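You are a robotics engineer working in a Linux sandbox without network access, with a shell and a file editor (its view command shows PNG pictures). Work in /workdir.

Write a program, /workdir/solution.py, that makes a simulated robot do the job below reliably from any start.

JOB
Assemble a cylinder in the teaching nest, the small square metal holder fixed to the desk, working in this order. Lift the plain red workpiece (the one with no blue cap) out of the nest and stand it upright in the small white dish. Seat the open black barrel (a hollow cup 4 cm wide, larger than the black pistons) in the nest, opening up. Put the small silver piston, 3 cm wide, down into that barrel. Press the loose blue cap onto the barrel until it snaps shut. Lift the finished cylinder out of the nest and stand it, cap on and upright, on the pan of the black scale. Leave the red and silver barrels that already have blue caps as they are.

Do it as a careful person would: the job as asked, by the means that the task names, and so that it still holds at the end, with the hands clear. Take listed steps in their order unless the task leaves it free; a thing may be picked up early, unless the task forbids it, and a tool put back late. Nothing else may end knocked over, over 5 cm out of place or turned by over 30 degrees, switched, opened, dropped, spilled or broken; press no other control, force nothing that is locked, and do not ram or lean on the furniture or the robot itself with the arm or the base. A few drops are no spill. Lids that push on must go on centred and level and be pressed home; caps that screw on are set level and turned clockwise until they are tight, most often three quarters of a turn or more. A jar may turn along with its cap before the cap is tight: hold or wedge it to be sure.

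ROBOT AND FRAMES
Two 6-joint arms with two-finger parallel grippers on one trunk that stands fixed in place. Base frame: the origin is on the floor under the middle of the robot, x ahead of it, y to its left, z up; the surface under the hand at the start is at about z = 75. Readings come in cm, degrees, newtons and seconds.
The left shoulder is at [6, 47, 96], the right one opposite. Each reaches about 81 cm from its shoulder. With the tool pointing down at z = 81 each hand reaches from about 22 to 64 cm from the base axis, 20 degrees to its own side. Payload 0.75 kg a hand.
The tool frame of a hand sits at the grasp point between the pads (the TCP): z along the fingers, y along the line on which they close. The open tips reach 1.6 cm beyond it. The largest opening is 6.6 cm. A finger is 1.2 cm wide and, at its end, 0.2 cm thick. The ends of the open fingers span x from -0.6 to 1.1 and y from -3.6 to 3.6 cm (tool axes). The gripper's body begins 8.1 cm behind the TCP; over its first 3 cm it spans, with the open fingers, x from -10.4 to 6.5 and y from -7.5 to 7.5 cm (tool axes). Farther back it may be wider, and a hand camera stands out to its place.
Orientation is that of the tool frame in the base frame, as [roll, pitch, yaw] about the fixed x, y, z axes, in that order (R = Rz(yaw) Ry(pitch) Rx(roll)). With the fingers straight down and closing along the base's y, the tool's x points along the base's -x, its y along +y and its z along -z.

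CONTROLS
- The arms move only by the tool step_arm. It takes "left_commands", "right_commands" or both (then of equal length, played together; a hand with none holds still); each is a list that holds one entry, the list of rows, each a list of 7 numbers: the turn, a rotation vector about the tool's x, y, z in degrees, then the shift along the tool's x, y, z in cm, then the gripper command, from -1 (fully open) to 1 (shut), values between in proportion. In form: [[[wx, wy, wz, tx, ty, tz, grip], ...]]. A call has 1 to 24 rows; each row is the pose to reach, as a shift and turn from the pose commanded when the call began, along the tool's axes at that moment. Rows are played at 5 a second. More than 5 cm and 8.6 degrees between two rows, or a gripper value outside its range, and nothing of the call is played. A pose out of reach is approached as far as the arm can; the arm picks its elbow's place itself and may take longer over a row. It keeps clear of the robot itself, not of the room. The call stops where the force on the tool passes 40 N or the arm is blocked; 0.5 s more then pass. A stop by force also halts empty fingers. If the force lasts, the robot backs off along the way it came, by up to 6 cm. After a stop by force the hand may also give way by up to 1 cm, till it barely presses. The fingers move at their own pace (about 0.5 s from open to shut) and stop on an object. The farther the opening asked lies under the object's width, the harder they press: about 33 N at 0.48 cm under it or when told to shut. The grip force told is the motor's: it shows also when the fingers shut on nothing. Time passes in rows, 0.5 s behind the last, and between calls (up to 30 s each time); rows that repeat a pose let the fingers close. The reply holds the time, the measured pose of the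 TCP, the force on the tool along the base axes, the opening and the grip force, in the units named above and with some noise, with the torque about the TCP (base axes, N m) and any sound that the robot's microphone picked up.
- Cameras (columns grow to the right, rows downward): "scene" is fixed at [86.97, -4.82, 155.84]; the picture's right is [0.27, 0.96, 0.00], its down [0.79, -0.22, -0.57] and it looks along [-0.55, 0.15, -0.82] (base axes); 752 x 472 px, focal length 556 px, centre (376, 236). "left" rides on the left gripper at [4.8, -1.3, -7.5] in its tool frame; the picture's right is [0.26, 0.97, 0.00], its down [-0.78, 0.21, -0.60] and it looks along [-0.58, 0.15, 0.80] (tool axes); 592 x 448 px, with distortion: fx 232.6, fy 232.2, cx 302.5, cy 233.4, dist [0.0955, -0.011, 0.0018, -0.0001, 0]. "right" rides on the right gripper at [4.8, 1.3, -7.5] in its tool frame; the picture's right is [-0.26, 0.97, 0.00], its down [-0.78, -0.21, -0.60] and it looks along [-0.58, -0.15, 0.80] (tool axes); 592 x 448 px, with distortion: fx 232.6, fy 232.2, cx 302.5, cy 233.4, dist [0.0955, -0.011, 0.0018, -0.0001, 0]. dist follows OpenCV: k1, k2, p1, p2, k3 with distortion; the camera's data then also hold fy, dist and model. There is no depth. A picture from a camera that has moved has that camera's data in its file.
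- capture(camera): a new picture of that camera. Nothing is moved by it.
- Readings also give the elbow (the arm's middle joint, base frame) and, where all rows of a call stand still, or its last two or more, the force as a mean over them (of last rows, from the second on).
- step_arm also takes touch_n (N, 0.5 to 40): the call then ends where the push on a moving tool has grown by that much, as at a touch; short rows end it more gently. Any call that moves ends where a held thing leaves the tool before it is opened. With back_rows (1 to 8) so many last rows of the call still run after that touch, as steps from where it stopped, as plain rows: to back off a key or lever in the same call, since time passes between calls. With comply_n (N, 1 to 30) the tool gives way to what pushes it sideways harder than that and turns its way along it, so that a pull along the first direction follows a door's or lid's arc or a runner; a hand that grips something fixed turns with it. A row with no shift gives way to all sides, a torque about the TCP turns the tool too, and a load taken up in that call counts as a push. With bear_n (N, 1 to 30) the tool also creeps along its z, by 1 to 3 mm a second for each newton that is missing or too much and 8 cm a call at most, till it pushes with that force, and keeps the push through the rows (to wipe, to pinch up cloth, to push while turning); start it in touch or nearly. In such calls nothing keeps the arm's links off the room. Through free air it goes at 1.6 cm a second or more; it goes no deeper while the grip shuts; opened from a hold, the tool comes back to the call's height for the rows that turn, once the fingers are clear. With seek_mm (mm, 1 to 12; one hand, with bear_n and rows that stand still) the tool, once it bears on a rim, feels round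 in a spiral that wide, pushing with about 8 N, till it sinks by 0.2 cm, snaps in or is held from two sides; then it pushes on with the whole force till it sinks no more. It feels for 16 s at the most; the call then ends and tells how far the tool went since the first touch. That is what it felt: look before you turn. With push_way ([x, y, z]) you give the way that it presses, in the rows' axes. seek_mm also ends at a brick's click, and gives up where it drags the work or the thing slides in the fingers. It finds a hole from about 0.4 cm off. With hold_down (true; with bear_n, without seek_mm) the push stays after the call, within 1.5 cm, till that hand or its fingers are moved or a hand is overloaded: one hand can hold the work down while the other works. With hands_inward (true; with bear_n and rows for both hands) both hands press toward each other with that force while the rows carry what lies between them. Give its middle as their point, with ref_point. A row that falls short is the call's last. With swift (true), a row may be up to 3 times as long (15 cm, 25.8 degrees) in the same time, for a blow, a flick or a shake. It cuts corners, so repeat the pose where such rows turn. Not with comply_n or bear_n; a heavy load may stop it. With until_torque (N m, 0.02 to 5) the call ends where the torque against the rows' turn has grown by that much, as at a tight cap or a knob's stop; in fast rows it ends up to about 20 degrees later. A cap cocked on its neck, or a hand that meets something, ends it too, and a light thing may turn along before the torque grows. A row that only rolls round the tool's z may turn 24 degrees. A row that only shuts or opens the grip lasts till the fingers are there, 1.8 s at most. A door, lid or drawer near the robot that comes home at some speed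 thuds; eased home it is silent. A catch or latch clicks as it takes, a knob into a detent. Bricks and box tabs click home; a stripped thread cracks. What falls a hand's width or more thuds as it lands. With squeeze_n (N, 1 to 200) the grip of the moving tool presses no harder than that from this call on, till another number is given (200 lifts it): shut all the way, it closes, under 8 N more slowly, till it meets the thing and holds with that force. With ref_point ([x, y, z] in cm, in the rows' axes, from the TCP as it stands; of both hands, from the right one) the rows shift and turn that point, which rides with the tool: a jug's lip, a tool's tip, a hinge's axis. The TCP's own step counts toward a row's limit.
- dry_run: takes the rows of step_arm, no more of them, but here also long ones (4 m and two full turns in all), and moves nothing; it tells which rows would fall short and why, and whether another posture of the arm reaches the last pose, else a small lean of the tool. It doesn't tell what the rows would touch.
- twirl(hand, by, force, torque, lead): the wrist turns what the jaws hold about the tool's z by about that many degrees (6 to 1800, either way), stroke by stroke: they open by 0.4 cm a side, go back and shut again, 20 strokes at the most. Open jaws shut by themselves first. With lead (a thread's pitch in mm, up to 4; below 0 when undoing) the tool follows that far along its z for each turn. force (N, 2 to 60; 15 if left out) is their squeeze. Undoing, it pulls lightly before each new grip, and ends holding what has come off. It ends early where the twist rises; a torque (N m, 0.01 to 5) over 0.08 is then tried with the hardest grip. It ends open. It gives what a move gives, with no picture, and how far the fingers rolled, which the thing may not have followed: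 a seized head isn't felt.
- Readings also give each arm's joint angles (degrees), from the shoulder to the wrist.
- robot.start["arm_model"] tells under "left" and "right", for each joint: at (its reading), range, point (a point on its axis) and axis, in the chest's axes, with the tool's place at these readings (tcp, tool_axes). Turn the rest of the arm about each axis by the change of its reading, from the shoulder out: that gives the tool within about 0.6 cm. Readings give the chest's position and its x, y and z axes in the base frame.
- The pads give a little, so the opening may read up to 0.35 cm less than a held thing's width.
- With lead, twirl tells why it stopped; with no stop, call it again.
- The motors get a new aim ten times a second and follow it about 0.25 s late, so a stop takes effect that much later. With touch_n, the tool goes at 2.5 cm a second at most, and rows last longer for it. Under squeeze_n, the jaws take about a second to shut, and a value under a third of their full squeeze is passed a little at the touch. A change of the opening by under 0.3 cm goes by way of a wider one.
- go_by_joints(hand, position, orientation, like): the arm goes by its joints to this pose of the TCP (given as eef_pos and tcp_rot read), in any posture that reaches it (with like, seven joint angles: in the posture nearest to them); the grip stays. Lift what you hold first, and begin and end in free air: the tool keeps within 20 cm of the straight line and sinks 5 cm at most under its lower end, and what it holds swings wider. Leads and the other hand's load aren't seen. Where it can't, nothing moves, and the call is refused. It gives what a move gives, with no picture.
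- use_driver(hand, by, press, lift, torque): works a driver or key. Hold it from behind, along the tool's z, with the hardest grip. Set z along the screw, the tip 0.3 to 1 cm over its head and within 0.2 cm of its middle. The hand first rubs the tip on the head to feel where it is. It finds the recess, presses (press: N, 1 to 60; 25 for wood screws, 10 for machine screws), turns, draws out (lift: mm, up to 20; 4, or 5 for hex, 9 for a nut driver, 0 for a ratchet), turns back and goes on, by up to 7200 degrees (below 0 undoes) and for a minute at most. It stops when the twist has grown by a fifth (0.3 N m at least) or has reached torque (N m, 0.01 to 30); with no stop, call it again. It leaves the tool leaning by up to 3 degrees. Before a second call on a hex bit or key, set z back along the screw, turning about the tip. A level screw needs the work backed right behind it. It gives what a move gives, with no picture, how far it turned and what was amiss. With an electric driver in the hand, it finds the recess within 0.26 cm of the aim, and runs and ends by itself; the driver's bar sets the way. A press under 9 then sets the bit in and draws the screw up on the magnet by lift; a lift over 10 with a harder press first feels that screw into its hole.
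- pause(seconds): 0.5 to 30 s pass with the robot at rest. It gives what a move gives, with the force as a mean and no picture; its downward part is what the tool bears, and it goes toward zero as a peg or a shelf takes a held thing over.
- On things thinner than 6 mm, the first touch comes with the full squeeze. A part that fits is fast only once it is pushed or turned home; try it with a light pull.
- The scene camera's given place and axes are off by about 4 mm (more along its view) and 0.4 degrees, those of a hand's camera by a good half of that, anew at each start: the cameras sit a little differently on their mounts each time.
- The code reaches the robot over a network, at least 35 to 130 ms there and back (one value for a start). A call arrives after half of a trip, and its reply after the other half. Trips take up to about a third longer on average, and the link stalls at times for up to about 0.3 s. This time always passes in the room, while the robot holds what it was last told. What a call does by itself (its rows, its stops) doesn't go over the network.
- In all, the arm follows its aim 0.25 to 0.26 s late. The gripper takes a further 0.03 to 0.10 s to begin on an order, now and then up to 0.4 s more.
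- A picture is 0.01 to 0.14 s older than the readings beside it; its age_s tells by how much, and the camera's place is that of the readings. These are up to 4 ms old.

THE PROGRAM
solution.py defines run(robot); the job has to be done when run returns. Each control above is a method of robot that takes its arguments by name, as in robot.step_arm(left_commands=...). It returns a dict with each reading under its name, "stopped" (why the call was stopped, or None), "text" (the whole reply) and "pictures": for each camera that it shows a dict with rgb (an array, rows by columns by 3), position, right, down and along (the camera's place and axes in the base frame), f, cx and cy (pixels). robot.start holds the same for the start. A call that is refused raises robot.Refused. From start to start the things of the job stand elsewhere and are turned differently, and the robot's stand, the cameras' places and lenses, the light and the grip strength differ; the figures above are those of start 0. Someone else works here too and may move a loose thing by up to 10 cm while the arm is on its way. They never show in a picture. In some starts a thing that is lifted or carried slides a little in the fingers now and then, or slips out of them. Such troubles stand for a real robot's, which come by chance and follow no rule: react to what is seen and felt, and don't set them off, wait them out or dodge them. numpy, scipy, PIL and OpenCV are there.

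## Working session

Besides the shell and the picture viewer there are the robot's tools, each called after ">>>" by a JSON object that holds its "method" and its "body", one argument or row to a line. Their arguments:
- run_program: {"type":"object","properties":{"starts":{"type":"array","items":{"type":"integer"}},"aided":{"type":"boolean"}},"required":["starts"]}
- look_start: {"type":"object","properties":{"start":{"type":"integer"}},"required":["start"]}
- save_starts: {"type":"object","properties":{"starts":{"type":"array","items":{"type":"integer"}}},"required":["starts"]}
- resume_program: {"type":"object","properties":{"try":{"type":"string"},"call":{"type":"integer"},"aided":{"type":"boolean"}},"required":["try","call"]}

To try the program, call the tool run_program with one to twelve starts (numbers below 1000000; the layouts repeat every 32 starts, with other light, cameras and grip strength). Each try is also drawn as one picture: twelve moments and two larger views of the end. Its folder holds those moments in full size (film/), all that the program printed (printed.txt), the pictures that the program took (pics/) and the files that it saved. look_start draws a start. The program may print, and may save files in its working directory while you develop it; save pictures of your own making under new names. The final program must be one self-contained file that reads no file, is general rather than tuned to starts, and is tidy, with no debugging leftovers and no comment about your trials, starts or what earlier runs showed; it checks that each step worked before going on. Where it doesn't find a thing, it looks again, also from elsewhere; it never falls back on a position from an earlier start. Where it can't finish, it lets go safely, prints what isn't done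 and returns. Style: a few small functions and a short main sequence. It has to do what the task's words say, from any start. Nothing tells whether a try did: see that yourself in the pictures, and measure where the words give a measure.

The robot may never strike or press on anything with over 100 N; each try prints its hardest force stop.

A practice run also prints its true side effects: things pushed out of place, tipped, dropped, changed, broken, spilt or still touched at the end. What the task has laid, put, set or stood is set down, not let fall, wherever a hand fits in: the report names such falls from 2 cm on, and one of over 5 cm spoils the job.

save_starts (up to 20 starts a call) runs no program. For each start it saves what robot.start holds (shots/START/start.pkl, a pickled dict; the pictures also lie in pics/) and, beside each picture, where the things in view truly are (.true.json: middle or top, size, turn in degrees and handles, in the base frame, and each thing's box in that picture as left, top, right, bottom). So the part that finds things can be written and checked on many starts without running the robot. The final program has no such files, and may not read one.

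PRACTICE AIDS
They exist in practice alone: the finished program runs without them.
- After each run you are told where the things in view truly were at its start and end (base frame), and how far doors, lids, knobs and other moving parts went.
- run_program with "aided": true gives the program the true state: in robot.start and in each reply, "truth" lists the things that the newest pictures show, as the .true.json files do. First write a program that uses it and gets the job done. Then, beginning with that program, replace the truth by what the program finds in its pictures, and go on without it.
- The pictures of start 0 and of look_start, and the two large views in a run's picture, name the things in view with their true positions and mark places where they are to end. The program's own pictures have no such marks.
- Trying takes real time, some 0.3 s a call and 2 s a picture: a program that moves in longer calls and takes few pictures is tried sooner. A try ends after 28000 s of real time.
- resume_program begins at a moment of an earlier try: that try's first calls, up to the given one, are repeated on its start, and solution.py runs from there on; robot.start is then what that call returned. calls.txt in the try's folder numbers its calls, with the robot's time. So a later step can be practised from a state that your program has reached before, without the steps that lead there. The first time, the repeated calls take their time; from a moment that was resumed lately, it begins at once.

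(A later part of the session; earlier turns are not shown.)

```bash
cd /workdir && wc -l dev/c[0-9]_*.py && cat dev/c1_*.py dev/c2_*.py
```

```text
  102 dev/c1_geom.py
  184 dev/c2_arm.py
  149 dev/c3_view.py
  248 dev/c4_things.py
  289 dev/c5_hand.py
  284 dev/c6_job.py
 1256 total
"""Assemble a cylinder in the teaching nest and stand it on the scale.

Things are found in the scene picture and then measured from close by with the camera of the
hand that works on them, so that the errors of the arm's readings cancel. Units: cm, degrees.
"""
import re
from contextlib import suppress
from dataclasses import dataclass, field, replace
from functools import cached_property

import cv2
import numpy as np
from scipy.spatial import cKDTree
from scipy.spatial.transform import Rotation

UP = np.array([0.0, 0.0, 1.0])
DESK = 75.0
PLATFORM = 18.0, 83.3                    # the robot's own: its front edge and its top
MIDDLE = np.array([48, -2, DESK])        # of the space in which things are looked for
NOTHING = np.zeros((0, 3))
TRIES = 10                               # at each step of the job
OPEN = 6.6                               # widest gap of the fingers
PINCH = np.array([0.3, 0.0, 1.1])        # middle of the fingertips' pads, tool frame
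SIGHT = np.array([1.1, 0.0, 6.6])        # where the hand's camera sees a thing well, tool frame
BODY = np.array([[x, y, -8.1] for x in (-10.4, 6.5) for y in (-7.5, 7.5)])      # the gripper's corners


class Trouble(Exception):
    """A step did not work."""


class Missing(Trouble):
    """A thing is not where it seemed to be."""

    def __init__(self, thing, pose):
        super().__init__(f"the {thing.name} is not at {pose.p.round(1)}")
        self.thing, self.pose = thing, pose


# ---------------------------------------------------------------- geometry

def first(items):
    return items[0]


def unit(v):
    return v / np.linalg.norm(v, axis=-1, keepdims=True)


def turn(rotvec):
    return Rotation.from_rotvec(rotvec, degrees=True).as_matrix()


def rotvec(R):
    return Rotation.from_matrix(R).as_rotvec(degrees=True)


def swing(a, b):
    """The smallest turn that takes direction a to direction b."""
    return Rotation.align_vectors([b], [a])[0].as_matrix()


def angle(a, b):
    return np.degrees(np.arccos(np.clip(unit(a) @ unit(b), -1, 1)))


def grid(*axes):
    return np.stack(np.meshgrid(*axes, indexing="ij"), -1)


@dataclass
class Pose:
    p: np.ndarray
    R: np.ndarray = field(default_factory=lambda: np.eye(3))

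    def __matmul__(self, other):
        if isinstance(other, Pose):
            return Pose(self @ other.p, self.R @ other.R)
        return np.asarray(other) @ self.R.T + self.p

    def __add__(self, shift):
        return Pose(self.p + shift, self.R)

    @property
    def inv(self):
        return Pose(-self.p @ self.R, self.R.T)

    @property
    def axis(self):
        return self.R[:, 2]


def leaning(heading, lean):
    """Tool axes with the fingers closing level and leaning from straight down toward heading."""
    return turn([0, 0, heading]) @ turn([0, 180 - lean, 0])


def in_fingers(points, gap, margin):
    """Which points (tool frame) lie in the two wedge-shaped fingers."""
    x, y, back = points[..., 0], np.abs(points[..., 1]) - gap / 2, 1.6 - points[..., 2]
    return ((back > -margin) & (back < 6.5) & (y > -margin) & (y < 0.28 + 0.45 * back + margin)
            & (x > -0.16 - 0.33 * back - margin) & (x < 0.8 + 0.25 * back + margin))


# ---------------------------------------------------------------- arms

class Arm:
    """One arm, moved by its joints so that the friction of each can be made up for."""

    JOINTS = [0, 1, 3, 4, 5, 6]
    NIMBLE = np.array([0.05, 1, 0.05, 1, 1, 0])                 # the joints' shares in small corrections
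    STIFFNESS = np.array([0.75, 4.6, 4.0, 0.18, 1.3, 0.18])     # N m for each degree that a joint gives
    tip = PINCH                                                 # the point of the tool that is steered
    cruise = 87.5                                               # the least height at which it travels

    def __init__(self, robot, name, sounds):
        self.robot, self.name, self.sounds = robot, name, sounds
        start, model = robot.start, robot.start["arm_model"][name]
        chest = Pose(np.array(start["chest position"]), np.array(start["chest axes"]).T)
        self.zero = np.array(model["at"])[self.JOINTS]
        self.limits = np.array(model["range"])[self.JOINTS].T
        self.points = chest @ np.array(model["point"])[self.JOINTS]
        self.axes = unit(np.array(model["axis"])[self.JOINTS] @ chest.R.T)
        self.home = Pose(chest @ model["tcp"], turn(rotvec(chest.R @ np.array(model["tool_axes"]).T)))
        self.shoulder = self.points[1]
        self.skew = Pose(np.zeros(3))       # the tool as it truly stands, in the axes of its reading
        self.opening, self.squeeze, self.command, self.aim, self.knocks = OPEN, 200, None, None, 0
        self.read(start)

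    def forward(self, q, point=np.zeros(3)):
        """The tool's pose at joint angles q, and the Jacobian of a point of the tool."""
        link, points, axes = Pose(np.zeros(3)), [], []
        for origin, axis, R in zip(self.points, self.axes, turn(self.axes * (q - self.zero)[:, None])):
            points.append(link @ origin)
            axes.append(link.R @ axis)
            link = link @ Pose(origin - R @ origin, R)
        tool = link @ self.home @ self.skew
        return tool, np.c_[np.radians(np.cross(axes, tool @ point - points)), axes].T

    def inverse(self, pose, q):
        """Joint angles near q that reach the pose."""
        q = np.array(q, float)
        for _ in range(60):
            at, jacobian = self.forward(q)
            miss = np.r_[pose.p - at.p, rotvec(pose.R @ at.R.T)]
            if np.abs(miss).max() < 1e-3:
                return q
            step = np.linalg.solve(jacobian.T @ jacobian + 1e-5 * np.eye(6), jacobian.T @ miss)
            q += step * min(1, 20 / np.abs(step).max())
        raise Trouble(f"the {self.name} arm does not reach {pose.p.round(1)}")

    def posture(self, pose):
        """The joint angles for a pose, with the wrist bent the way it is at the start."""
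        q = self.inverse(pose, self.zero)
        if q[4] < 0:
            q = q * [1, 1, 1, 1, -1, 1] + [0, 0, 0, 180, 0, 180]
        return self.inverse(pose, (q + 180) % 360 - 180)

    @property
    def rates(self):
        """How far the tip moves for one degree of each joint."""
        return self.forward(self.q, self.tip)[1][:3]

    def lead(self, q, way=0):
        """Degrees by which the commands must lead the joints to turn them forward (1) or back (-1)."""
        load = 0.023 * np.linalg.norm((self.forward(q)[0].p - self.shoulder)[:2])
        return np.array([0, -0.15 - load, -0.4, 0, -0.15, 0]) + way * np.array([0.17, load - 0.15, 0.35, 0.24, 0.3, 0.24])

    def hear(self, reply):
        self.sounds += re.findall("snap|pop", str(reply.get("heard")))
        return reply

    def read(self, reply):
        self.gap = reply[f"{self.name}_finger_gap"]
        self.hear(reply)
        R = Rotation.from_euler("xyz", reply[f"{self.name}_tcp_rot"], degrees=True).as_matrix()
        self.pose = Pose(np.array(reply[f"{self.name}_eef_pos"]), R) @ self.skew
        self.q = self.inverse(self.pose, np.array(reply[f"{self.name}_joint angles"])[self.JOINTS])

    def anchor(self):
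        """Command the arm to stay where it is, so that the commanded pose is known."""
        pose = self.forward(self.q + self.lead(self.q))[0] @ self.skew.inv
        self.read(self.robot.go_by_joints(
            hand=self.name, position=pose.p.tolist(), like=np.insert(self.q, 2, 0).tolist(),
            orientation=Rotation.from_matrix(pose.R).as_euler("xyz", degrees=True).tolist()))
        self.command = pose

    def play(self, path):
        """Command the joint angles of path, one a row."""
        if self.command is None:
            self.anchor()
        poses = [self.command]
        for q in path:
            poses += between(poses[-1], self.forward(q)[0] @ self.skew.inv, 4.5, 8.0)
        for begin in range(1, len(poses), 24):
            steps = [poses[begin - 1].inv @ pose for pose in poses[begin:begin + 24]]
            rows = [[*rotvec(s.R).tolist(), *s.p.tolist(), 1 - 2 * self.opening / OPEN] for s in steps]
            self.command = None
            reply = self.robot.step_arm(squeeze_n=self.squeeze, **{f"{self.name}_commands": [rows]})
            self.read(reply)
            if reply["stopped"]:
                self.knocks += "force" in reply["stopped"]
                raise Trouble(f"the {self.name} arm was stopped: {reply['stopped']}")
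        self.command, self.aim = poses[-1], path[-1]

    def move(self, *poses, pace=2.0):
        """Go through the poses on straight lines, at pace cm a row, and ease to a stop."""
        path, last = [self.q], self.pose
        for pose in poses:
            for step in between(last, pose, pace, 6.0):
                q = self.inverse(step, path[-1])
                strides = np.abs(q - path[-1]) / np.repeat([2 * pace, 8], 3)
                path += list(np.linspace(path[-1], q, 2 + int(strides.max()))[1:])
            last = pose
        ways = np.tanh(np.diff(path, axis=0) / 0.03)
        rows = [q + self.lead(q, way) for q, way in zip(path, [ways[0], *ways])]
        self.play([*rows[:-1], *(rows[-1] - share * (path[-1] - path[-2]) for share in (0.45, 0.13, 0, 0))])

    def creep(self, step):
        """Turn the joints a little. Each first takes up its slack, and keeps what push it has that way."""
        way = np.sign(step) * (np.abs(step) > 0.03)
        rest = self.q + self.lead(self.q)
        slack = self.q + self.lead(self.q, 1) - rest
        taut = rest + way * np.clip(way * (self.aim - rest), 0.85 * slack, slack + 0.7)
        shares = np.linspace(0, np.pi, 4 + int(np.linalg.norm(self.rates @ step) / 0.4))
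        self.play([*(taut + step * (1 - np.cos(share)) / 2 for share in shares), taut + step])

    def nudge(self, shift):
        """Creep so that the tip moves by about that much."""
        self.creep(self.NIMBLE * (np.linalg.pinv(self.rates * self.NIMBLE) @ shift))

    def steer(self, point, within):
        """Creep till the tip is that near the point."""
        for _ in range(7):
            miss = point - self.pose @ self.tip
            note("  steer", miss, "lead", self.aim - self.q)
            if np.linalg.norm(miss) < within:
                return
            self.nudge(miss)
        if np.linalg.norm(point - self.pose @ self.tip) > 0.8:
            raise Trouble(f"something is in the {self.name} hand's way")

    def settle(self, pose, within):
        self.move(pose, pace=1.0)
        self.steer(pose @ self.tip, within)

    def travel(self, pose):
        """Rise above the things on the desk, swing over by the joints, and come down to the pose."""
        def high(p):
            return p + UP * max(0, self.cruise - p.p[2], PLATFORM[1] + 1 - (p @ BODY)[:, 2].min())

        begin, end = self.inverse(high(self.pose), self.q), self.posture(high(pose))
        path = np.linspace(begin, end, 2 + int(np.abs(end - begin).max() / 5))
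        self.move(*[high(self.forward(q)[0]) for q in path], pose, pace=2.5)

    def grip(self, opening):
        """Let the arm rest, then move the fingers."""
        for self.opening, rows in ((self.opening, 1), (opening, 6)):
            self.play([self.q + self.lead(self.q)] * rows)

    @property
    def slant(self):
        """The way along which the tip sinks, as the shift for 1 cm of height."""
        return self.rates[:, 1] / self.rates[2, 1]

    def sink(self, level):
        """Lower the tip by the shoulder alone, down to the level or till it bears. Returns its height."""
        for _ in range(12):
            drop = (self.pose @ self.tip)[2] - level
            note("  sink", drop, "lead", self.aim - self.q)
            if drop < 0.1 or self.aim[1] - self.q[1] > 0.2:
                break
            self.creep(np.eye(6)[1] * min(drop, 0.6) / -self.rates[2, 1])
        return (self.pose @ self.tip)[2]

    def press(self, force):
        """Push down with about that force at the tip, which rests on something firm."""
        give = force / 100 * np.degrees(-self.rates[2]) / self.STIFFNESS
        self.play([self.q + self.lead(self.q, np.eye(6)[1]) + share * give for share in (0.4, 0.8, 1, 1, 1)])


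def between(a, b, length, degrees):
    """Poses on the way from a to b, at most that far apart; the last is b."""
    spin = rotvec(b.R @ a.R.T)
    count = int(max(np.linalg.norm(b.p - a.p) / length, np.linalg.norm(spin) / degrees)) + 1
    return [Pose(a.p + (b.p - a.p) * k / count, turn(spin * k / count) @ a.R) for k in range(1, count + 1)]
```

```bash
cd /workdir && cat dev/c3_*.py
```

```text
# ---------------------------------------------------------------- pictures

def camera_pose(picture):
    return Pose(np.array(picture["position"], float),
                turn(rotvec(np.column_stack([picture[k] for k in ("right", "down", "along")]))))


def sample(image, pixels):
    """The image's values at an array of pixel positions."""
    flat = np.clip(pixels, -1e4, 1e4).astype(np.float32).reshape(-1, pixels.shape[-2], 2)
    values = cv2.remap(image, flat, None, cv2.INTER_CUBIC, borderMode=cv2.BORDER_REPLICATE)
    return values.reshape(pixels.shape[:-1] + image.shape[2:])


class View:
    """A picture with its camera's model and with what stands in the way."""

    def __init__(self, picture, pose=None, tool=None, gap=OPEN):
        self.picture, self.pose, self.tool, self.gap = picture, pose or camera_pose(picture), tool, gap
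        rgb = picture["rgb"].astype(np.float32)
        grey = rgb.min(2)
        low, high = np.percentile(grey, [85, 97])
        self.rgb = rgb / rgb[(grey >= low) & (grey <= high)].mean(0)      # the desk is white
        self.light = self.rgb ** 2.2
        self.grain = 0.004 + np.median(np.linalg.norm(np.diff(cv2.blur(self.rgb, (1, 3)), axis=1), axis=2))
        self.free = np.pad(np.ones(np.array(grey.shape) - 6, np.float32), 3)

    def project(self, points):
        c, q = self.picture, self.pose.inv @ points
        x, y = np.moveaxis(np.clip(q[..., :2] / np.maximum(q[..., 2:], 0.01), -2, 2), -1, 0)
        k1, k2, p1, p2, k3 = c.get("dist", np.zeros(5))
        r2 = x * x + y * y
        gain = 1 + r2 * (k1 + r2 * (k2 + r2 * k3))
        return np.stack([(x * gain + 2 * p1 * x * y + p2 * (r2 + 2 * x * x)) * c["f"] + c["cx"],
                         (y * gain + p1 * (r2 + 2 * y * y) + 2 * p2 * x * y) * c.get("fy", c["f"]) + c["cy"]], -1)

    def cover(self, part, pose):
        """Leave out the piece of the picture that this part fills."""
        rings = [circle(radius + 0.15, z)[:, :3] for radius, *ends in part.bodies for z in ends]
        cv2.fillConvexPoly(self.free, cv2.convexHull(self.project(pose @ np.vstack(rings)).astype(np.int32)), 0)
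        return self

    def shows(self, points):
        """Which points lie in the free part of the picture and not behind the fingers."""
        shown = sample(self.free, self.project(points)) > 0.5
        if self.tool is not None:
            eye = self.tool.inv @ self.pose.p
            rays = self.tool.inv @ points - eye
            for z in np.arange(-4.5, 1.65, 0.2):
                reach = (z - eye[2]) / np.maximum(rays[..., 2:], 0.01)
                shown &= ~(in_fingers(eye + reach * rays, self.gap, 0.1) & (reach[..., 0] < 0.97))
        return shown

    def edges(self, points, tangents, contrast, reach):
        """For each point of an outline, the nearby edge: its pixel, its normal and how clear it is."""
        pixels = self.project(points)
        along = unit(self.project(points + 0.01 * tangents) - pixels + 1e-9)
        normals = along[:, ::-1] * [1, -1]
        offsets = np.arange(-reach - 1.75, reach + 1.8, 0.25)
        line = pixels[:, None] + offsets[:, None] * normals[:, None]
        offsets = offsets[3:-3]

        def steps(image):
            profile = sum(sample(image, line + side * along[:, None]) for side in (-1, 0, 1)) / 3
            step = profile[:, 6:] - profile[:, :-6]
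            return np.where(contrast == 0, np.linalg.norm(step, axis=2), np.maximum(0, contrast * step.sum(2) / 1.7))

        # Only in linear light does an edge lie at the same place whatever is behind it.
        top = steps(self.light)
        left, right = np.roll(top, 2, 1), np.roll(top, -2, 1)
        places = offsets + (right - left) / np.maximum(4 * (2 * top - left - right), 1e-9)
        peak = (np.abs(places - offsets) < 0.2) & (top > left) & (np.abs(offsets) <= reach)
        strength = peak * steps(self.rgb) / self.grain
        best = np.arange(len(points)), np.argmax(strength * (1 - 0.6 * (offsets / reach) ** 2), 1)
        shift = np.clip(places[best], -reach, reach)
        return pixels + shift[:, None] * normals, normals, np.clip((strength[best] - 1.5) / 4, 0, 1)


def align(view, outline, pose, spans, steps, colour="any"):
    """Shift the pose, by up to spans, to where its outline lies best on the picture's edges."""
    marks = outline(pose.inv @ view.pose.p)
    marks = marks[view.shows(pose @ marks[:, :3])]
    if len(marks) < 20:
        return pose
    local, tangents, contrast = np.split(marks[::1 + len(marks) // 150], [3, 6], axis=1)
    along = unit(view.project(pose @ (local + 0.01 * tangents)) - view.project(pose @ local))
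    fine, coarse = (cv2.GaussianBlur(np.log(view.rgb.mean(2) + 0.1), (0, 0), blur) for blur in (1.5, 4.5))
    slopes = np.dstack(np.gradient(fine - coarse)[::-1])
    slopes *= view.free[..., None] / np.hypot(np.linalg.norm(slopes, axis=2, keepdims=True), 0.013)
    shifts = grid(*[np.arange(-span, span + 0.01, step) for span, step in zip(spans, steps)]).reshape(-1, 1, 3)
    slopes = sample(slopes, view.project(pose @ local + shifts))
    across, askew = (slopes * along[:, ::-1] * [1, -1]).sum(2), (slopes * along).sum(2)
    scores = across * np.where(contrast.T == 0, across, contrast.T * np.abs(across)) - askew ** 2
    match = sample(cv2.blur(colour_map(view.rgb, colour), (21, 21)), view.project(pose.p + shifts))
    return pose + shifts[np.argmax(scores.mean(1).clip(0) * match[:, 0]), 0]


def fit(view, outline, pose, shift=3.0, tilt=6.0, reaches=(5, 3.5, 2.5, 1.5, 1.5)):
    """Fit outline(eye) to the picture's edges, starting from pose, which is good to about shift
    and tilt. Returns the pose and the share of the outline that lies on an edge."""
    guess, doubt = pose, np.r_[np.broadcast_to(shift, 3), np.broadcast_to(tilt, 3)]
    for reach in reaches:
        marks = outline(pose.inv @ view.pose.p)
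        shown = view.shows(pose @ marks[:, :3])
        if shown.mean() < 0.25:
            return pose, 0.0
        local, tangents, contrast = np.split(marks[shown], [3, 6], axis=1)
        found, normals, trust = view.edges(pose @ local, tangents @ pose.R.T, contrast, reach)

        def misses(p):
            return ((view.project(p @ local) - found) * normals).sum(1)

        def nudged(d):
            return Pose(pose.p + d[:3], turn(d[3:]) @ pose.R)

        slope = np.array([(misses(nudged(d)) - misses(pose)) / 0.01 for d in 0.01 * np.eye(6)]).T
        for _ in range(4):
            miss = misses(pose)
            weight = trust / (1 + (miss / (0.25 * reach)) ** 2) / (0.6 * reach) ** 2
            drift = np.r_[pose.p - guess.p, rotvec(pose.R @ guess.R.T)]
            pose = nudged(-np.linalg.solve(slope.T @ (slope * weight[:, None]) + np.diag(doubt ** -2.0),
                                           slope.T @ (weight * miss) + drift / doubt ** 2))
    return pose, np.mean(np.sqrt(trust) / (1 + (misses(pose) / 0.6) ** 4))


# An outline has a row for each of its points: place, tangent, and +1 or -1 where it is
# known that the picture is lighter or darker on its left.

def lines(*corners, spacing=0.15, contrast=0):
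    """The outline that runs straight from corner to corner."""
    rows = []
    for a, b in zip(np.array(corners[:-1], float), np.array(corners[1:], float)):
        count = max(2, round(np.linalg.norm(b - a) / spacing))
        rows += [[*(a + (b - a) * k / (count + 1)), *unit(b - a), contrast] for k in range(1, count + 1)]
    return np.array(rows)


def circle(radius, z, angles=np.radians(np.arange(0, 360, 3)), contrast=0):
    """The outline of a level circle at these angles (radians)."""
    cos, sin, one = np.cos(angles), np.sin(angles), np.ones_like(angles)
    return np.c_[radius * cos, radius * sin, z * one, -sin, cos, 0 * one, contrast * one]


def rectangle(x, y, z, corner, **options):
    """The straight sides of a level rectangle with these half widths and round corners."""
    sides = [[corner - x, -y, z], [x - corner, -y, z]], [[x, corner - y, z], [x, y - corner, z]]
    return np.vstack([lines(*np.array(side) * [flip, flip, 1], **options) for side in sides for flip in (1, -1)])
```

```bash
cd /workdir && cat dev/c4_*.py
```

```text
# ---------------------------------------------------------------- things

@dataclass(eq=False)
class Thing:
    """Something on the desk. Its pose is that of the middle of its underside, with z upward."""
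    name: str
    colour: str = "any"
    face: np.ndarray = None     # the level outline by which it is spotted
    ground: str = "any"         # the colour around it
    yaws: tuple = (0,)          # the turns in which it is looked for
    seat: tuple = (0, 0, 0)     # where it bears what is put on it
    room: float = 2.0           # how far from the seat that may stand
    clarity: float = 0.62       # the least share of its outline that a close look must find
    leeway: float = 12.0        # how far its tilt may differ from the one expected

    def outline(self, eye):
        """The edges that show from the point eye."""
        return self.face[self.face[:, 6] != 0]

    def locate(self, view, expected, reach):
        """Its pose in a close view, and the share of its outline that is found there."""
        guesses = [align(view, self.outline, expected @ Pose(rise * UP, turn([0, 0, yaw])), (2.4, 2.4, 0.15), [0.15] * 3)
                   for rise, yaw in grid(np.arange(-0.9, 1, 0.45), (-3, 0, 3)).reshape(-1, 2)]
        return max((fit(view, self.outline, guess, 0.5, (2, 2, 4)) for guess in guesses), key=lambda f: f[1])


@dataclass(eq=False)
class Part(Thing):
    """A round part."""
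    clarity: float = 0.45
    bodies: tuple = ()          # its stacked cylinders: radius, from, to
    rims: tuple = ()            # its circular edges: radius, height, arc (0 far, 180 near), contrast
    width: float = 4.0          # where it is gripped
    pinch: float = 2.0          # height at which it is gripped
    squeeze: float = 200.0      # the most force of that grip, N
    tilt: float = 0.0           # how far it leans forward as it is put in place

    def outline(self, eye):
        far, distance, pieces = np.arctan2(-eye[1], -eye[0]), np.hypot(eye[0], eye[1]), []
        for radius, z, begin, end, contrast in self.rims:
            arc = np.radians(np.arange(begin + 2, end, 5 / np.sqrt(radius)))
            pieces.append(circle(radius, z, far + np.r_[arc, -arc], contrast))
        for radius, low, high in self.bodies:
            for side in (-1, 1) if high - low > 0.5 and distance > 2 * radius else ():
                a = far + side * np.arccos(-radius / distance)
                x, y = radius * np.cos(a), radius * np.sin(a)
                pieces.append(lines([x, y, low + 0.05], [x, y, high - 0.05], spacing=0.12))
        return np.vstack(pieces)

    def locate(self, view, expected, reach):
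        places = spot(view, self, expected.p[2] + np.arange(-1, 1.1, 0.4), expected.p, reach, 12)
        fits = [(*fit(view, self.outline, pose), score) for score, pose in places if score > 0.3]
        return max(fits, key=lambda f: f[1] * f[2] ** 0.5, default=(expected, 0))[:2]


@dataclass(eq=False)
class Fallen(Part):
    """A part that may lie any way. Its pose is that of the middle of its widest piece."""
    leeway: float = 20.0
    rests: tuple = ()           # the tilts in which it comes to rest on its side
    endwise: bool = False       # whether it is gripped from end to end rather than across

    @classmethod
    def of(cls, part, colour, rests, *rims):
        radius, low, high = part.bodies[0]
        middle = (low + high) / 2
        return cls(part.name, colour, width=2 * radius, pinch=0.45, squeeze=part.squeeze, rests=rests,
                   bodies=np.array(part.bodies) - [0, middle, middle],
                   rims=[(r, z - middle, 0, 180, contrast) for r, z, contrast in rims])

    @property
    def grips(self):
        """Its models for each kind of grip that it allows."""
        length = np.ptp(self.bodies[:, 1:])
        return [self, replace(self, width=length, pinch=0.9, endwise=True)] if length > 2.2 else [self]

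    def outline(self, eye):
        marks = super().outline(eye)
        x, y, z = (marks[:, :3] + np.geomspace(0.15, 3, 12)[:, None, None] * unit(eye - marks[:, :3])).T
        hidden = [(np.hypot(x, y) < radius - 0.04) & (z > low + 0.02) & (z < high - 0.02) for radius, low, high in self.bodies]
        return marks[~np.any(hidden, axis=(0, 2))]

    def weigh(self, view, guess):
        """Fit it from the guess. Returns how much speaks for the result, the pose, and the share found."""
        pose, share = fit(view, self.outline, guess, 1.0, 10.0)
        points = pose @ self.outline(pose.inv @ view.pose.p)[:, :3]
        colour = colour_map(sample(view.rgb, view.project(0.7 * points + 0.3 * pose.p)), self.colour).mean()
        unrest = np.abs(angle(pose.axis, UP) - np.r_[0, self.rests, 180]).min() / 50 + max(0, DESK - pose.p[2])
        return (share - 0.3) * view.shows(points).sum() * colour / (1 + unrest ** 2), pose, share * min(1, colour + 0.3)

    def locate(self, view, expected, reach):
        ends, dice = (np.eye(3), turn([180, 0, 0])), np.random.default_rng(0)
        tilted = [turn([0, 0, yaw]) @ turn([tilt, 0, 0]) for tilt in (28, 55, *self.rests, 150)
                  for yaw in np.arange(0, 360, 15 / np.sin(np.radians(tilt)))]
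        guesses = [align(view, self.outline, Pose(expected.p, R), (reach, reach, 1), (0.15, 0.15, 1), self.colour)
                   for R in (expected.R, *ends, *tilted)]
        for _ in range(3):
            _, best, share = max((self.weigh(view, guess) for guess in guesses), key=first)
            guesses = [best] + [Pose(best.p + dice.normal(0, 0.12, 3) + dice.normal() * unit(best.p - view.pose.p),
                                     turn(dice.normal(0, 8, 3)) @ best.R @ end) for end in ends * 10]
        return best, share


@dataclass(eq=False)
class Fixture(Thing):
    """A thing made of boxes, each given by its lowest and highest corner."""
    boxes: tuple = ()

    @cached_property
    def edges(self):
        return np.vstack([lines(corners[a], corners[a | b], spacing=0.2)
                          for corners in (grid(*np.transpose(box)).reshape(8, 3) for box in self.boxes)
                          for a in range(8) for b in (1, 2, 4) if not a & b])

    def outline(self, eye):
        inner = np.array(self.boxes) + [[0.02], [-0.02]]
        crossings = (inner[:, :, None] - self.edges[:, :3]) / (eye - self.edges[:, :3] + 1e-9)
        return self.edges[~(crossings.max(1).min(2) > crossings.min(1).max(2).clip(0)).any(0)]


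WORKPIECE = Part("red workpiece", "red", circle(2.0, 2.5), bodies=[(2.0, 0, 2.5)], rims=[
    (1.94, 2.5, 0, 85, 0), (2.0, 2.4, 115, 180, 0), (2.0, 0.12, 110, 180, 0), (1.255, 2.5, 0, 180, 0)])
BARREL = Part("black barrel", "black", circle(2.0, 2.5), seat=(0, 0, 2.5), bodies=[(2.0, 0, 2.5)], rims=[
    (2.01, 2.49, 0, 180, 0), (1.55, 2.5, 0, 180, 0), (2.0, 0.1, 110, 180, 0)])
PISTON = Part("silver piston", "silver", circle(1.42, 0.57), width=0.8, pinch=1.55, tilt=24,
              bodies=[(1.47, 0, 0.6), (0.4, 0.6, 2.0)], rims=[
    (1.395, 0.56, 18, 75, 0), (1.465, 0.53, 120, 180, 0), (1.48, 0.385, 100, 180, 1),
    (1.48, 0.235, 100, 180, -1), (1.465, 0.055, 110, 180, 0), (0.32, 2.0, 0, 180, 0)])
CAP = Part("loose blue cap", "blue", circle(1.97, 1.1), width=3.95, pinch=1.0, tilt=11,
           bodies=[(2.0, 0.3, 1.1), (1.52, 0, 0.3)], rims=[
    (1.955, 1.1, 0, 180, 0), (0.44, 1.1, 0, 180, 0), (2.0, 0.33, 110, 180, 0)])
UNDER_CAP = Part("barrel under a cap", bodies=[(2.0, -2.2, 0)], rims=[(2.0, -2.1, 110, 180, 0)])
CYLINDER = Part("finished cylinder", "blue", circle(1.97, 3.3), squeeze=12, bodies=[(2.0, 0, 3.3)], rims=[
    (1.955, 3.3, 0, 180, 0), (0.44, 3.3, 0, 180, 0), (2.0, 2.52, 110, 180, 0), (2.0, 0.1, 110, 180, 0)])
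FALLEN = {
    WORKPIECE: Fallen.of(WORKPIECE, "red", [90], (1.98, 0.02, 0), (1.98, 2.48, 0), (1.255, 2.5, 0), (2.0, 1.7, 0)),
    BARREL: Fallen.of(BARREL, "black", [90], (1.99, 0.01, 0), (2.0, 2.49, 0), (1.55, 2.5, 0)),
    PISTON: Fallen.of(PISTON, "silver", [96, 127], (1.44, 0.03, 0), (1.42, 0.57, 0), (1.48, 0.385, 1), (1.48, 0.235, -1), (0.36, 2.0, 0)),
    CAP: Fallen.of(CAP, "blue", [90], (1.97, 1.1, 0), (1.98, 0.3, 0), (1.52, 0, 0), (0.44, 1.1, 0), (0.44, 0, 0)),
    CYLINDER: Fallen.of(CYLINDER, "black blue", [90], (1.99, 0.01, 0), (2.0, 2.5, 0), (1.97, 3.3, 0), (0.44, 3.3, 0))}
DISH = Thing("white dish", "white",
             np.vstack([rectangle(3.25, 3.25, 1.2, 0.6, contrast=-1), rectangle(3.5, 3.5, 1.2, 0.8)]),
             ground="white", yaws=range(0, 90, 6), seat=(0, 0, 0.2))
SCALE = Thing("scale", "black", rectangle(11, 8.5, 1.8, 2.0, spacing=0.4, contrast=-1),
              ground="white", yaws=range(0, 180, 4), seat=(0, 0, 1.8), room=4.5)
NEST = Fixture("nest", seat=(-0.45, 0, 3.8), room=1.5, clarity=0.4, boxes=[
    [(-3.0, -3.98, 0), (3.0, 3.98, 0.33)], [(-2.67, -3.02, 2.95), (2.67, 3.02, 3.8)], [(2.23, -3.02, 3.8), (2.67, 3.02, 5.22)],
    [(-2.65, -2.97, 3.8), (2.23, -2.55, 4.78)], [(-2.65, 2.55, 3.8), (2.23, 2.97, 4.78)]])


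def colour_map(rgb, colour):
    """How much each pixel has that colour, from 0 to 1."""
    r, g, b = np.moveaxis(rgb, -1, 0)
    most, least = rgb.max(-1), rgb.min(-1)
    value = {"red": lambda: ((r - np.maximum(g, b)) / (r + 0.1) - 0.2) / 0.2,
             "blue": lambda: ((b - r) / (b + 0.1) - 0.2) / 0.15,
             "black": lambda: np.minimum((0.5 - most) / 0.2, (0.16 - most + least) / 0.06),
             "silver": lambda: np.minimum((least - 0.25) / 0.15, (0.3 - (most - least) / (most + 0.1)) / 0.12),
             "white": lambda: (least - 0.35) / 0.5,
             "any": lambda: np.ones_like(r)}
    return np.clip(sum(value[word]().clip(0) for word in colour.split()), 0, 1)


def plan_view(view, z, middle, reach, cell):
    """The picture as seen from above, on the level z: its points, their colours, and which show."""
    steps = np.arange(-reach, reach, cell)
    points = grid(middle[0] + steps, middle[1] + steps, [z])[:, :, 0]
    return points, sample(view.rgb, view.project(points)), view.shows(points).astype(np.float32)


def likeness(rgb, shown, thing, cell):
    """For each yaw and each place in a plan view, how well the thing's face fits in outline and colour."""
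    smooth = cv2.GaussianBlur(rgb, (0, 0), 0.8)
    dx, dy = np.gradient(smooth, axis=(0, 1))
    xx, yy, xy = (dx * dx).sum(2), (dy * dy).sum(2), (dx * dy).sum(2)
    size = xx + yy + (0.04 * (0.3 + smooth.mean(2))) ** 2
    colour, ground = colour_map(rgb, thing.colour), colour_map(rgb, thing.ground)
    half = int(np.linalg.norm(thing.face[:, :2], axis=1).max() / cell) + 6

    def mean(image, kernel, weights=1, least=0.3):
        total = cv2.filter2D(image * shown, -1, kernel * weights / kernel.sum(), borderType=cv2.BORDER_CONSTANT)
        return total / cv2.filter2D(shown, -1, kernel / kernel.sum(), borderType=cv2.BORDER_CONSTANT).clip(least)

    for yaw in thing.yaws:
        R = turn([0, 0, yaw])
        cells = np.round((thing.face[:, :3] @ R.T)[:, :2] / cell).astype(np.int32) + half
        tx, ty, _ = (thing.face[:, 3:6] @ R.T).T
        border, straight, slanted, area = np.zeros((4, 2 * half + 1, 2 * half + 1), np.float32)
        for kernel, values in ((border, 1), (straight, ty * ty - tx * tx), (slanted, -2 * tx * ty)):
            kernel[tuple(cells.T)] = values
        cv2.fillConvexPoly(area, cv2.convexHull(cells[:, ::-1].copy()), 1)
        around = cv2.dilate(area, np.ones((11, 11))) - cv2.dilate(area, np.ones((7, 7)))
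        edge = mean((xx - yy) / size, border, straight, 0.6) + mean(2 * xy / size, border, slanted, 0.6)
        yield edge * (1.25 * mean(colour, area)).clip(0, 1) * (1.25 * mean(ground, around)).clip(0, 1)


def spot(view, thing, levels, middle, reach, count):
    """Places within reach of middle where the thing may stand on one of the levels: (score, pose), best first."""
    radius, height = np.linalg.norm(thing.face[:, :2], axis=1).max(), thing.face[0, 2]
    cell, places = max(0.125, radius / 35), []
    for level in levels:
        points, rgb, shown = plan_view(view, level + height, middle, reach + radius, cell)
        scores = np.array(list(likeness(rgb, shown, thing, cell)))
        best = scores.max(0) * (np.linalg.norm(points[..., :2] - middle[:2], axis=-1) < reach)
        for i, j in np.argwhere((best == cv2.dilate(best, np.ones((15, 15)))) & (best > 0.1)):
            yaw = thing.yaws[np.argmax(scores[:, i, j])]
            places.append((best[i, j], Pose(points[i, j] - height * UP, turn([0, 0, yaw]))))
    return sorted(places, key=lambda place: -place[0])[:count]


def blackness(view, pose):
    """How black the wall of a barrel that stands there is, from 0 to 1."""
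    eye = view.pose.p - pose.p
    wall = circle(2.0, 1.2, np.arctan2(eye[1], eye[0]) + np.linspace(-0.8, 0.8, 9))[:, :3]
    return colour_map(sample(view.rgb, view.project(pose @ wall)), "black").mean()


def is_bystander(view, thing, pose):
    """Whether what seems to be the thing, in a close view, is one of the barrels that came with a cap."""
    if pose.p[2] > DESK + 3.5:
        return False
    if thing is CAP:
        return fit(view, UNDER_CAP.outline, pose, 0.05, 1, (2.5, 1.5))[1] > 0.48
    return thing is CYLINDER and blackness(view, pose) < 0.3


def changes(before, after, colour, nest):
    """Up to three places where something of that colour has turned up between two views."""
    (points, old, _), (_, new, shown) = (plan_view(view, DESK + 1.3, MIDDLE, 40, 0.25) for view in (before, after))
    change = np.maximum(new - cv2.dilate(old, None), cv2.erode(old, None) - new).max(2)
    score = cv2.GaussianBlur((change - 0.04).clip(0, 0.3) * colour_map(new, colour) * shown, (0, 0), 5)
    peaks = (score == cv2.dilate(score, np.ones((17, 17)))) & (score > 0.04) & (points[..., 0] > PLATFORM[0] + 1.5)
    for point in points[peaks][np.argsort(-score[peaks])[:3]]:
        ray = after.pose.p - point
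        raised = point + 4.7 * ray / ray[2]
        yield from (raised, point) if np.linalg.norm((raised - nest)[:2]) < 3.2 else (point,)


def clearing(view, shoulder):
    """An empty spot on the desk, at an easy distance from the shoulder."""
    points, rgb, shown = plan_view(view, DESK, MIDDLE, 40, 0.5)
    edges = np.abs(cv2.Laplacian(rgb, -1)).max(2) > 0.1
    clutter = cv2.GaussianBlur(np.maximum(edges, 1 - shown), (0, 0), 10)
    awkward = np.abs(np.linalg.norm((points - shoulder)[..., :2], axis=2) - 45) / 4
    outside = (30 - points[..., 0]).clip(0) + 3 * (np.abs(points[..., 1]) - 27).clip(0)
    return points.reshape(-1, 3)[np.argmin(100 * clutter + awkward + outside)]
```

```bash
cd /workdir && cat dev/c5_*.py
```

```text
# ---------------------------------------------------------------- hands

FINGERTIPS = np.vstack([lines(*np.array(corners) * [1, side, 1], spacing=0.1) for side in (1, -1) for corners in (
    [[-1.08, 3.555, -0.9], [-0.16, 3.3, 1.6], [0.8, 3.3, 1.6]], [[0.8, 3.576, 1.6], [1.19, 4.472, -0.4]])])


def grasp(part, foot, R):
    """The pose of a tool with axes R that grips the part standing on the point foot."""
    return Pose(foot + part.pinch * UP - R @ PINCH, R)


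def ahead(R):
    """The level direction in which a tool with axes R looks."""
    return unit(np.cross(R[:, 1], UP))


class Hand(Arm):
    """An arm that picks parts up and sets them down, guided by its own camera."""

    def __init__(self, robot, name, sounds):
        super().__init__(robot, name, sounds)
        picture = robot.start["pictures"][name]
        self.mount = self.eye = self.pose.inv @ camera_pose(picture)        # as given, and as it is
        self.backdrop, self.calibrated = picture["rgb"], 0
        self.part = self.held = self.source = None      # what it holds, how, and where it took it
        self.failures = []                              # tool poses that have led to nothing
        side = np.sign(self.shoulder[1])
        self.stances = Pose(self.shoulder + [29, -13 * side, 2], leaning(-24 * side, 0)), self.pose

    @property
    def tip(self):
        return self.held.p if self.part else PINCH

    @property
    def cruise(self):
        return 84.5 if type(self.part) is Part else 87.5

    @property
    def holding(self):
        return -0.5 < self.gap - self.part.width < 0.12

    @property
    def snapped(self):
        """Whether the cap has snapped shut and has not popped open since."""
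        return self.sounds[-1:] == ["snap"]

    def look(self):
        """A view from the hand's camera; it also renews the tool's pose."""
        picture = self.hear(self.robot.capture(camera=self.name))["pictures"][self.name]
        self.pose = camera_pose(picture) @ self.mount.inv @ self.skew
        self.q = self.inverse(self.pose, self.q)
        if self.gap > OPEN - 0.1 and self.calibrated < 0.9:
            self.calibrate(picture)
        view = View(picture, self.pose @ self.eye, self.pose, self.gap)
        return self.check_held(view) if self.part else view

    def calibrate(self, picture):
        """Find from the open fingertips how far the camera sits off its given place."""
        self.backdrop = np.maximum(self.backdrop, picture["rgb"])
        view = View({**picture, "rgb": self.backdrop}, self.mount)
        points, tangents = FINGERTIPS[:, :3], FINGERTIPS[:, 3:6]
        along = unit(view.project(points + 0.01 * tangents) - view.project(points))
        outward = 2 * along[:, ::-1] * [1, -1] * np.sign(points[:, 1:2])
        shifts = grid(*[np.arange(-0.8, 0.81, 0.08)] * 3).reshape(-1, 1, 3)
        pixels, light = view.project(points + shifts), np.log(view.rgb.max(2) + 0.1)
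        steps = np.clip(sample(light, pixels + outward) - sample(light, pixels - outward), -0.7, 0.7)
        guess = Pose(shifts[np.argmax(np.abs(steps.mean(1))), 0])
        fingers, share = fit(view, lambda eye: FINGERTIPS, guess, 0.5, 0.05, (3, 2, 1.5))
        note(self.name, "calibrate", -fingers.p, share)
        if share > max(0.6, self.calibrated):
            self.eye, self.calibrated = self.mount + -fingers.p, share

    def level(self, thing, pose):
        """Correct the tool's skew by a part that stands upright. Returns the corrected pose."""
        if type(thing) is not Part:
            return pose
        seen, trust = self.pose.inv @ pose, 0.4 if self.part else 1
        skew = rotvec(self.skew.R @ turn(trust * rotvec(swing(pose.axis, UP)) @ self.pose.R))
        self.skew = Pose(np.zeros(3), turn(skew * min(1, 9 / (np.linalg.norm(skew) + 1e-9))))
        self.pose = self.forward(self.q)[0]
        return self.pose @ seen

    def measure(self, thing, expected, reach):
        """Find the thing near where it is expected."""
        view = self.look()
        pose, share = thing.locate(view, expected, reach)
        note(self.name, "measure", thing.name, pose.p, np.degrees(pose.axis[:2]), share)
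        tilt = min(angle(pose.axis, end * expected.axis) for end in (1, -1))
        if share >= thing.clarity and tilt < thing.leeway and not is_bystander(view, thing, pose):
            pose = self.level(thing, pose)
            if abs(pose.p[2] - expected.p[2]) < 1.3:
                return pose
        raise Missing(thing, expected)

    def approach(self, thing, expected, point, R, reach=4.0):
        """Measure the thing from where the point shows beyond the fingertips and what they hold."""
        near, far = ([4.0, 0, 6.8], [3.9, 0, 11]) if self.part else (SIGHT, [0.5, 0, 10.6])
        self.travel(Pose(point - R @ near, R))
        try:
            return self.measure(thing, expected, reach)
        except Missing:
            self.move(Pose(point - R @ far, R))
            return self.measure(thing, expected, 1.5 * reach)

    def examine(self, model, point, R):
        """Look closely for a fallen part near the point: the view, the part's pose, the share of its outline found."""
        self.travel(Pose(point + 2 * UP - R @ SIGHT, R))
        view = self.look()
        pose, share = model.locate(view, Pose(point + 0.4 * UP), 3.3)
        if share <= 0.5:
            self.failures.append(grasp(model, point + 2 * UP, R))
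        return view, pose, share

    def follow(self, thing, last):
        """Measure the thing again after a short move."""
        pose, share = fit(self.look(), thing.outline, last, 0.5, 2.0)
        note(self.name, "follow", thing.name, pose.p, np.degrees(pose.axis[:2]), share, "skew", rotvec(self.skew.R))
        return self.level(thing, pose) if share > thing.clarity + 0.05 else self.measure(thing, last, 1.5)

    def check_held(self, view):
        """Measure how the part lies in the fingers now, and leave it out of the view."""
        part, last = self.part, self.pose @ self.held
        if not self.holding:
            raise Trouble(f"the {part.name} is not in the fingers")
        pose, share = fit(view, part.outline, last, [0.08, 0.08, 0.5], 3.0)
        if share < 0.65:
            pad = self.pose @ Pose(PINCH)
            guesses = [pad @ Pose(np.zeros(3), turn([0, spin, 0])) @ pad.inv @ last + slide * UP
                       for spin in (0, -12, 12, -24, 24) for slide in (0, -0.4, -0.8)]
            other, best = max((fit(view, part.outline, guess, 0.5) for guess in guesses), key=lambda f: f[1])
            if best > share + 0.08:
                pose, share = other, best
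        note(self.name, "held", (self.pose.inv @ pose).p, (self.pose.inv @ pose).axis, share, self.gap)
        if share < 0.4:
            raise Trouble(f"the {part.name} lies askew in the fingers")
        self.held = self.pose.inv @ pose
        return view.cover(part, pose)

    def carrying(self, point, R, tilt=0):
        """The tool pose, with axes near R, in which the held part stands on the point, leaning forward by tilt."""
        R = swing(R @ self.held.axis, turn(tilt * R[:, 1]) @ UP) @ R
        return Pose(point - R @ self.held.p, R)

    def pick(self, part, expected, R):
        self.failures.append(grasp(part, expected.p, R))
        pose = self.approach(part, expected, expected.p + part.pinch * UP, R)
        self.opening = part.width + 1.6
        for height, within in ((3.2, 0.5), (1.2, 0.3), (0, 0.2)):
            self.settle(grasp(part, pose.p + height * UP, R), within)
            pose = self.follow(part, pose)
        self.steer(pose.p + part.pinch * UP, 0.15)
        note("grasp", self.pose @ PINCH - pose @ (part.pinch * UP))
        self.source = self.pose
        self.take(part, pose)
        self.failures.pop()
        if part is CYLINDER and not self.snapped:
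            self.shut(pose @ BARREL.seat, R)
            self.release()
            raise Trouble("the cap had to be pressed on again")
        self.move(self.pose + 3 * UP, pace=0.8)
        self.look()

    def take(self, part, pose):
        """Close the fingers on the part, which centres it between them."""
        aside = (self.pose.inv @ (pose.p + part.pinch * UP))[1]
        self.part, self.held, self.squeeze = part, self.pose.inv @ pose + [0, -aside, 0], part.squeeze
        self.grip(0)
        if not self.holding:
            self.release()
            raise Trouble(f"the fingers have not closed on the {part.name}")

    def bring(self, base, expected, R):
        """Carry the held part to just over the base thing's seat. Returns the base thing's pose."""
        seat = expected @ base.seat
        pose = self.approach(base, expected, seat, self.carrying(seat, R, self.part.tilt).R)
        return pose if base is SCALE else self.sight(base, pose, R)

    def sight(self, base, pose, R):
        """Measure the base thing from just over its seat."""
        for height in (3.5, 2.2):
            self.settle(self.carrying(pose @ base.seat + height * UP, R, self.part.tilt), 0.4)
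            pose = self.follow(base, pose)
        return pose

    def lower(self, pose):
        """Lower the held part toward the tool pose till it bears. Returns how high over the pose that is."""
        level = (pose @ self.tip)[2]
        self.settle(pose + 1.5 * self.slant, 0.15)
        height = self.sink(level - 2) - level
        note("set down", self.pose @ self.tip - pose @ self.tip)
        return height

    def set_down(self, point, R):
        if self.lower(self.carrying(point, R)) > (1.3 if self.part is CYLINDER else 0.9):
            raise Trouble(f"the {self.part.name} does not go down")
        self.release()

    def lay(self, point, R):
        """Lower the held part from the point to the desk, as far as the gripper's body allows, and let it settle."""
        pose = Pose(point - R @ self.held.p, R)
        self.travel(pose + 2 * UP)
        self.sink(point[2] + DESK + 0.8 - (pose @ BODY)[:, 2].min())
        note("lay", self.pose @ self.tip - point, angle(self.pose.R @ self.held.axis, UP), (self.pose @ BODY)[:, 2].min())
        self.release()

    def offers(self, rim, R):
        """Places at which to try the held part on the barrel, each after a new look."""
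        for beyond, aside in ((0, 0), (0, 0), (-0.2, 0), (0.2, 0), (0, 0.2), (0, -0.2)):
            yield rim + beyond * ahead(R) + aside * R[:, 1]
            rim = self.sight(BARREL, Pose(rim - BARREL.seat), R) @ BARREL.seat
        raise Trouble(f"the {self.part.name} does not go into the barrel")

    def insert(self, rim, R):
        """Dip the tilted piston's far edge into the barrel, slide it against the wall and lower it."""
        forward = ahead(R)
        for aim in self.offers(rim, R):
            self.settle(self.carrying(aim - 0.45 * forward + UP, R, self.part.tilt), 0.2)
            self.steer(aim - 0.45 * forward + 0.35 * UP, 0.12)
            self.steer(aim + 0.25 * forward + 0.25 * UP, 0.15)
            height = self.sink(aim[2] - 1.1) - aim[2]
            note("insert", self.pose @ self.tip - aim)
            if height < -0.7:
                return self.release()

    def press_on(self, rim, R):
        """Slide the tilted cap over the barrel till it hooks in, and shut it."""
        forward = ahead(R)
        for aim in self.offers(rim, R):
            self.settle(self.carrying(aim - 0.7 * forward + 0.9 * self.slant, R, CAP.tilt), 0.15)
            self.sink(aim[2] - 1)
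            for beyond in (-0.25, 0, 0.2):
                self.nudge((aim + beyond * forward - self.pose @ self.tip) * [1, 1, 0] - 0.05 * UP)
                note("slide", self.pose @ self.tip - aim, self.sounds)
            if self.shut(aim, R):
                return self.release()

    def shut(self, rim, R):
        """Let the cap fall level on the barrel's rim, grip it anew and press. Returns whether it snapped."""
        self.part = None
        self.grip(CAP.width + 1.0)
        self.steer(rim + CAP.pinch * UP, 0.15)
        self.take(CAP, Pose(rim - 0.1 * UP))
        for force in (8, 16):
            if not self.snapped:
                self.press(force)
                note("press", force, self.pose @ self.tip - rim, self.sounds)
        return self.snapped

    def release(self):
        """Open the fingers a little and draw them up."""
        opening = self.part.width + min(1.2, 0.6 * self.part.width)
        self.part = None
        self.grip(opening)
        self.move(self.pose + 3 * UP, pace=0.6)

    def inspect(self, part, foot, R):
        """Look from close by whether the part stands upright near the point foot. Returns its pose."""
        self.put_back()
        pose = self.approach(part, Pose(foot), foot + part.pinch * UP, R, 2.5)
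        note("inspect", part.name, pose.p - foot)
        return pose

    def put_back(self):
        """Set what the hand still holds down where it was taken, and open the fingers clear of everything."""
        if self.part:
            self.move(self.pose + 2 * UP)
        if self.part and self.gap > 0.3:
            self.travel(self.source + 3 * UP)
            self.lower(self.source)
            self.release()
        self.part = None
        if self.pose.p[2] < 83:
            self.move(self.pose + (83.5 - self.pose.p[2]) * UP)
        self.opening = OPEN

    def park(self, stance=0):
        """Go out of the way, with open fingers. The first stance leaves the other arm the most room."""
        self.put_back()
        if np.linalg.norm(self.pose.p - self.stances[stance].p) > 2:
            self.travel(self.stances[stance])

    def hides(self, stance, eye):
        """The share of the desk that the arm hides from the point eye in that stance."""
        rays = unit(grid(np.arange(25, 70, 5), np.arange(-25, 25, 5), [DESK]).reshape(-1, 3) - eye)
        wrist = self.stances[stance] @ [0, 0, -20]
        limb = np.linspace(wrist, [self.stances[stance].p, self.shoulder + 28 * UP], 5).reshape(-1, 1, 3)
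        return (np.linalg.norm(np.cross(limb - eye, rays), axis=2) < 8).any(0).mean()
```

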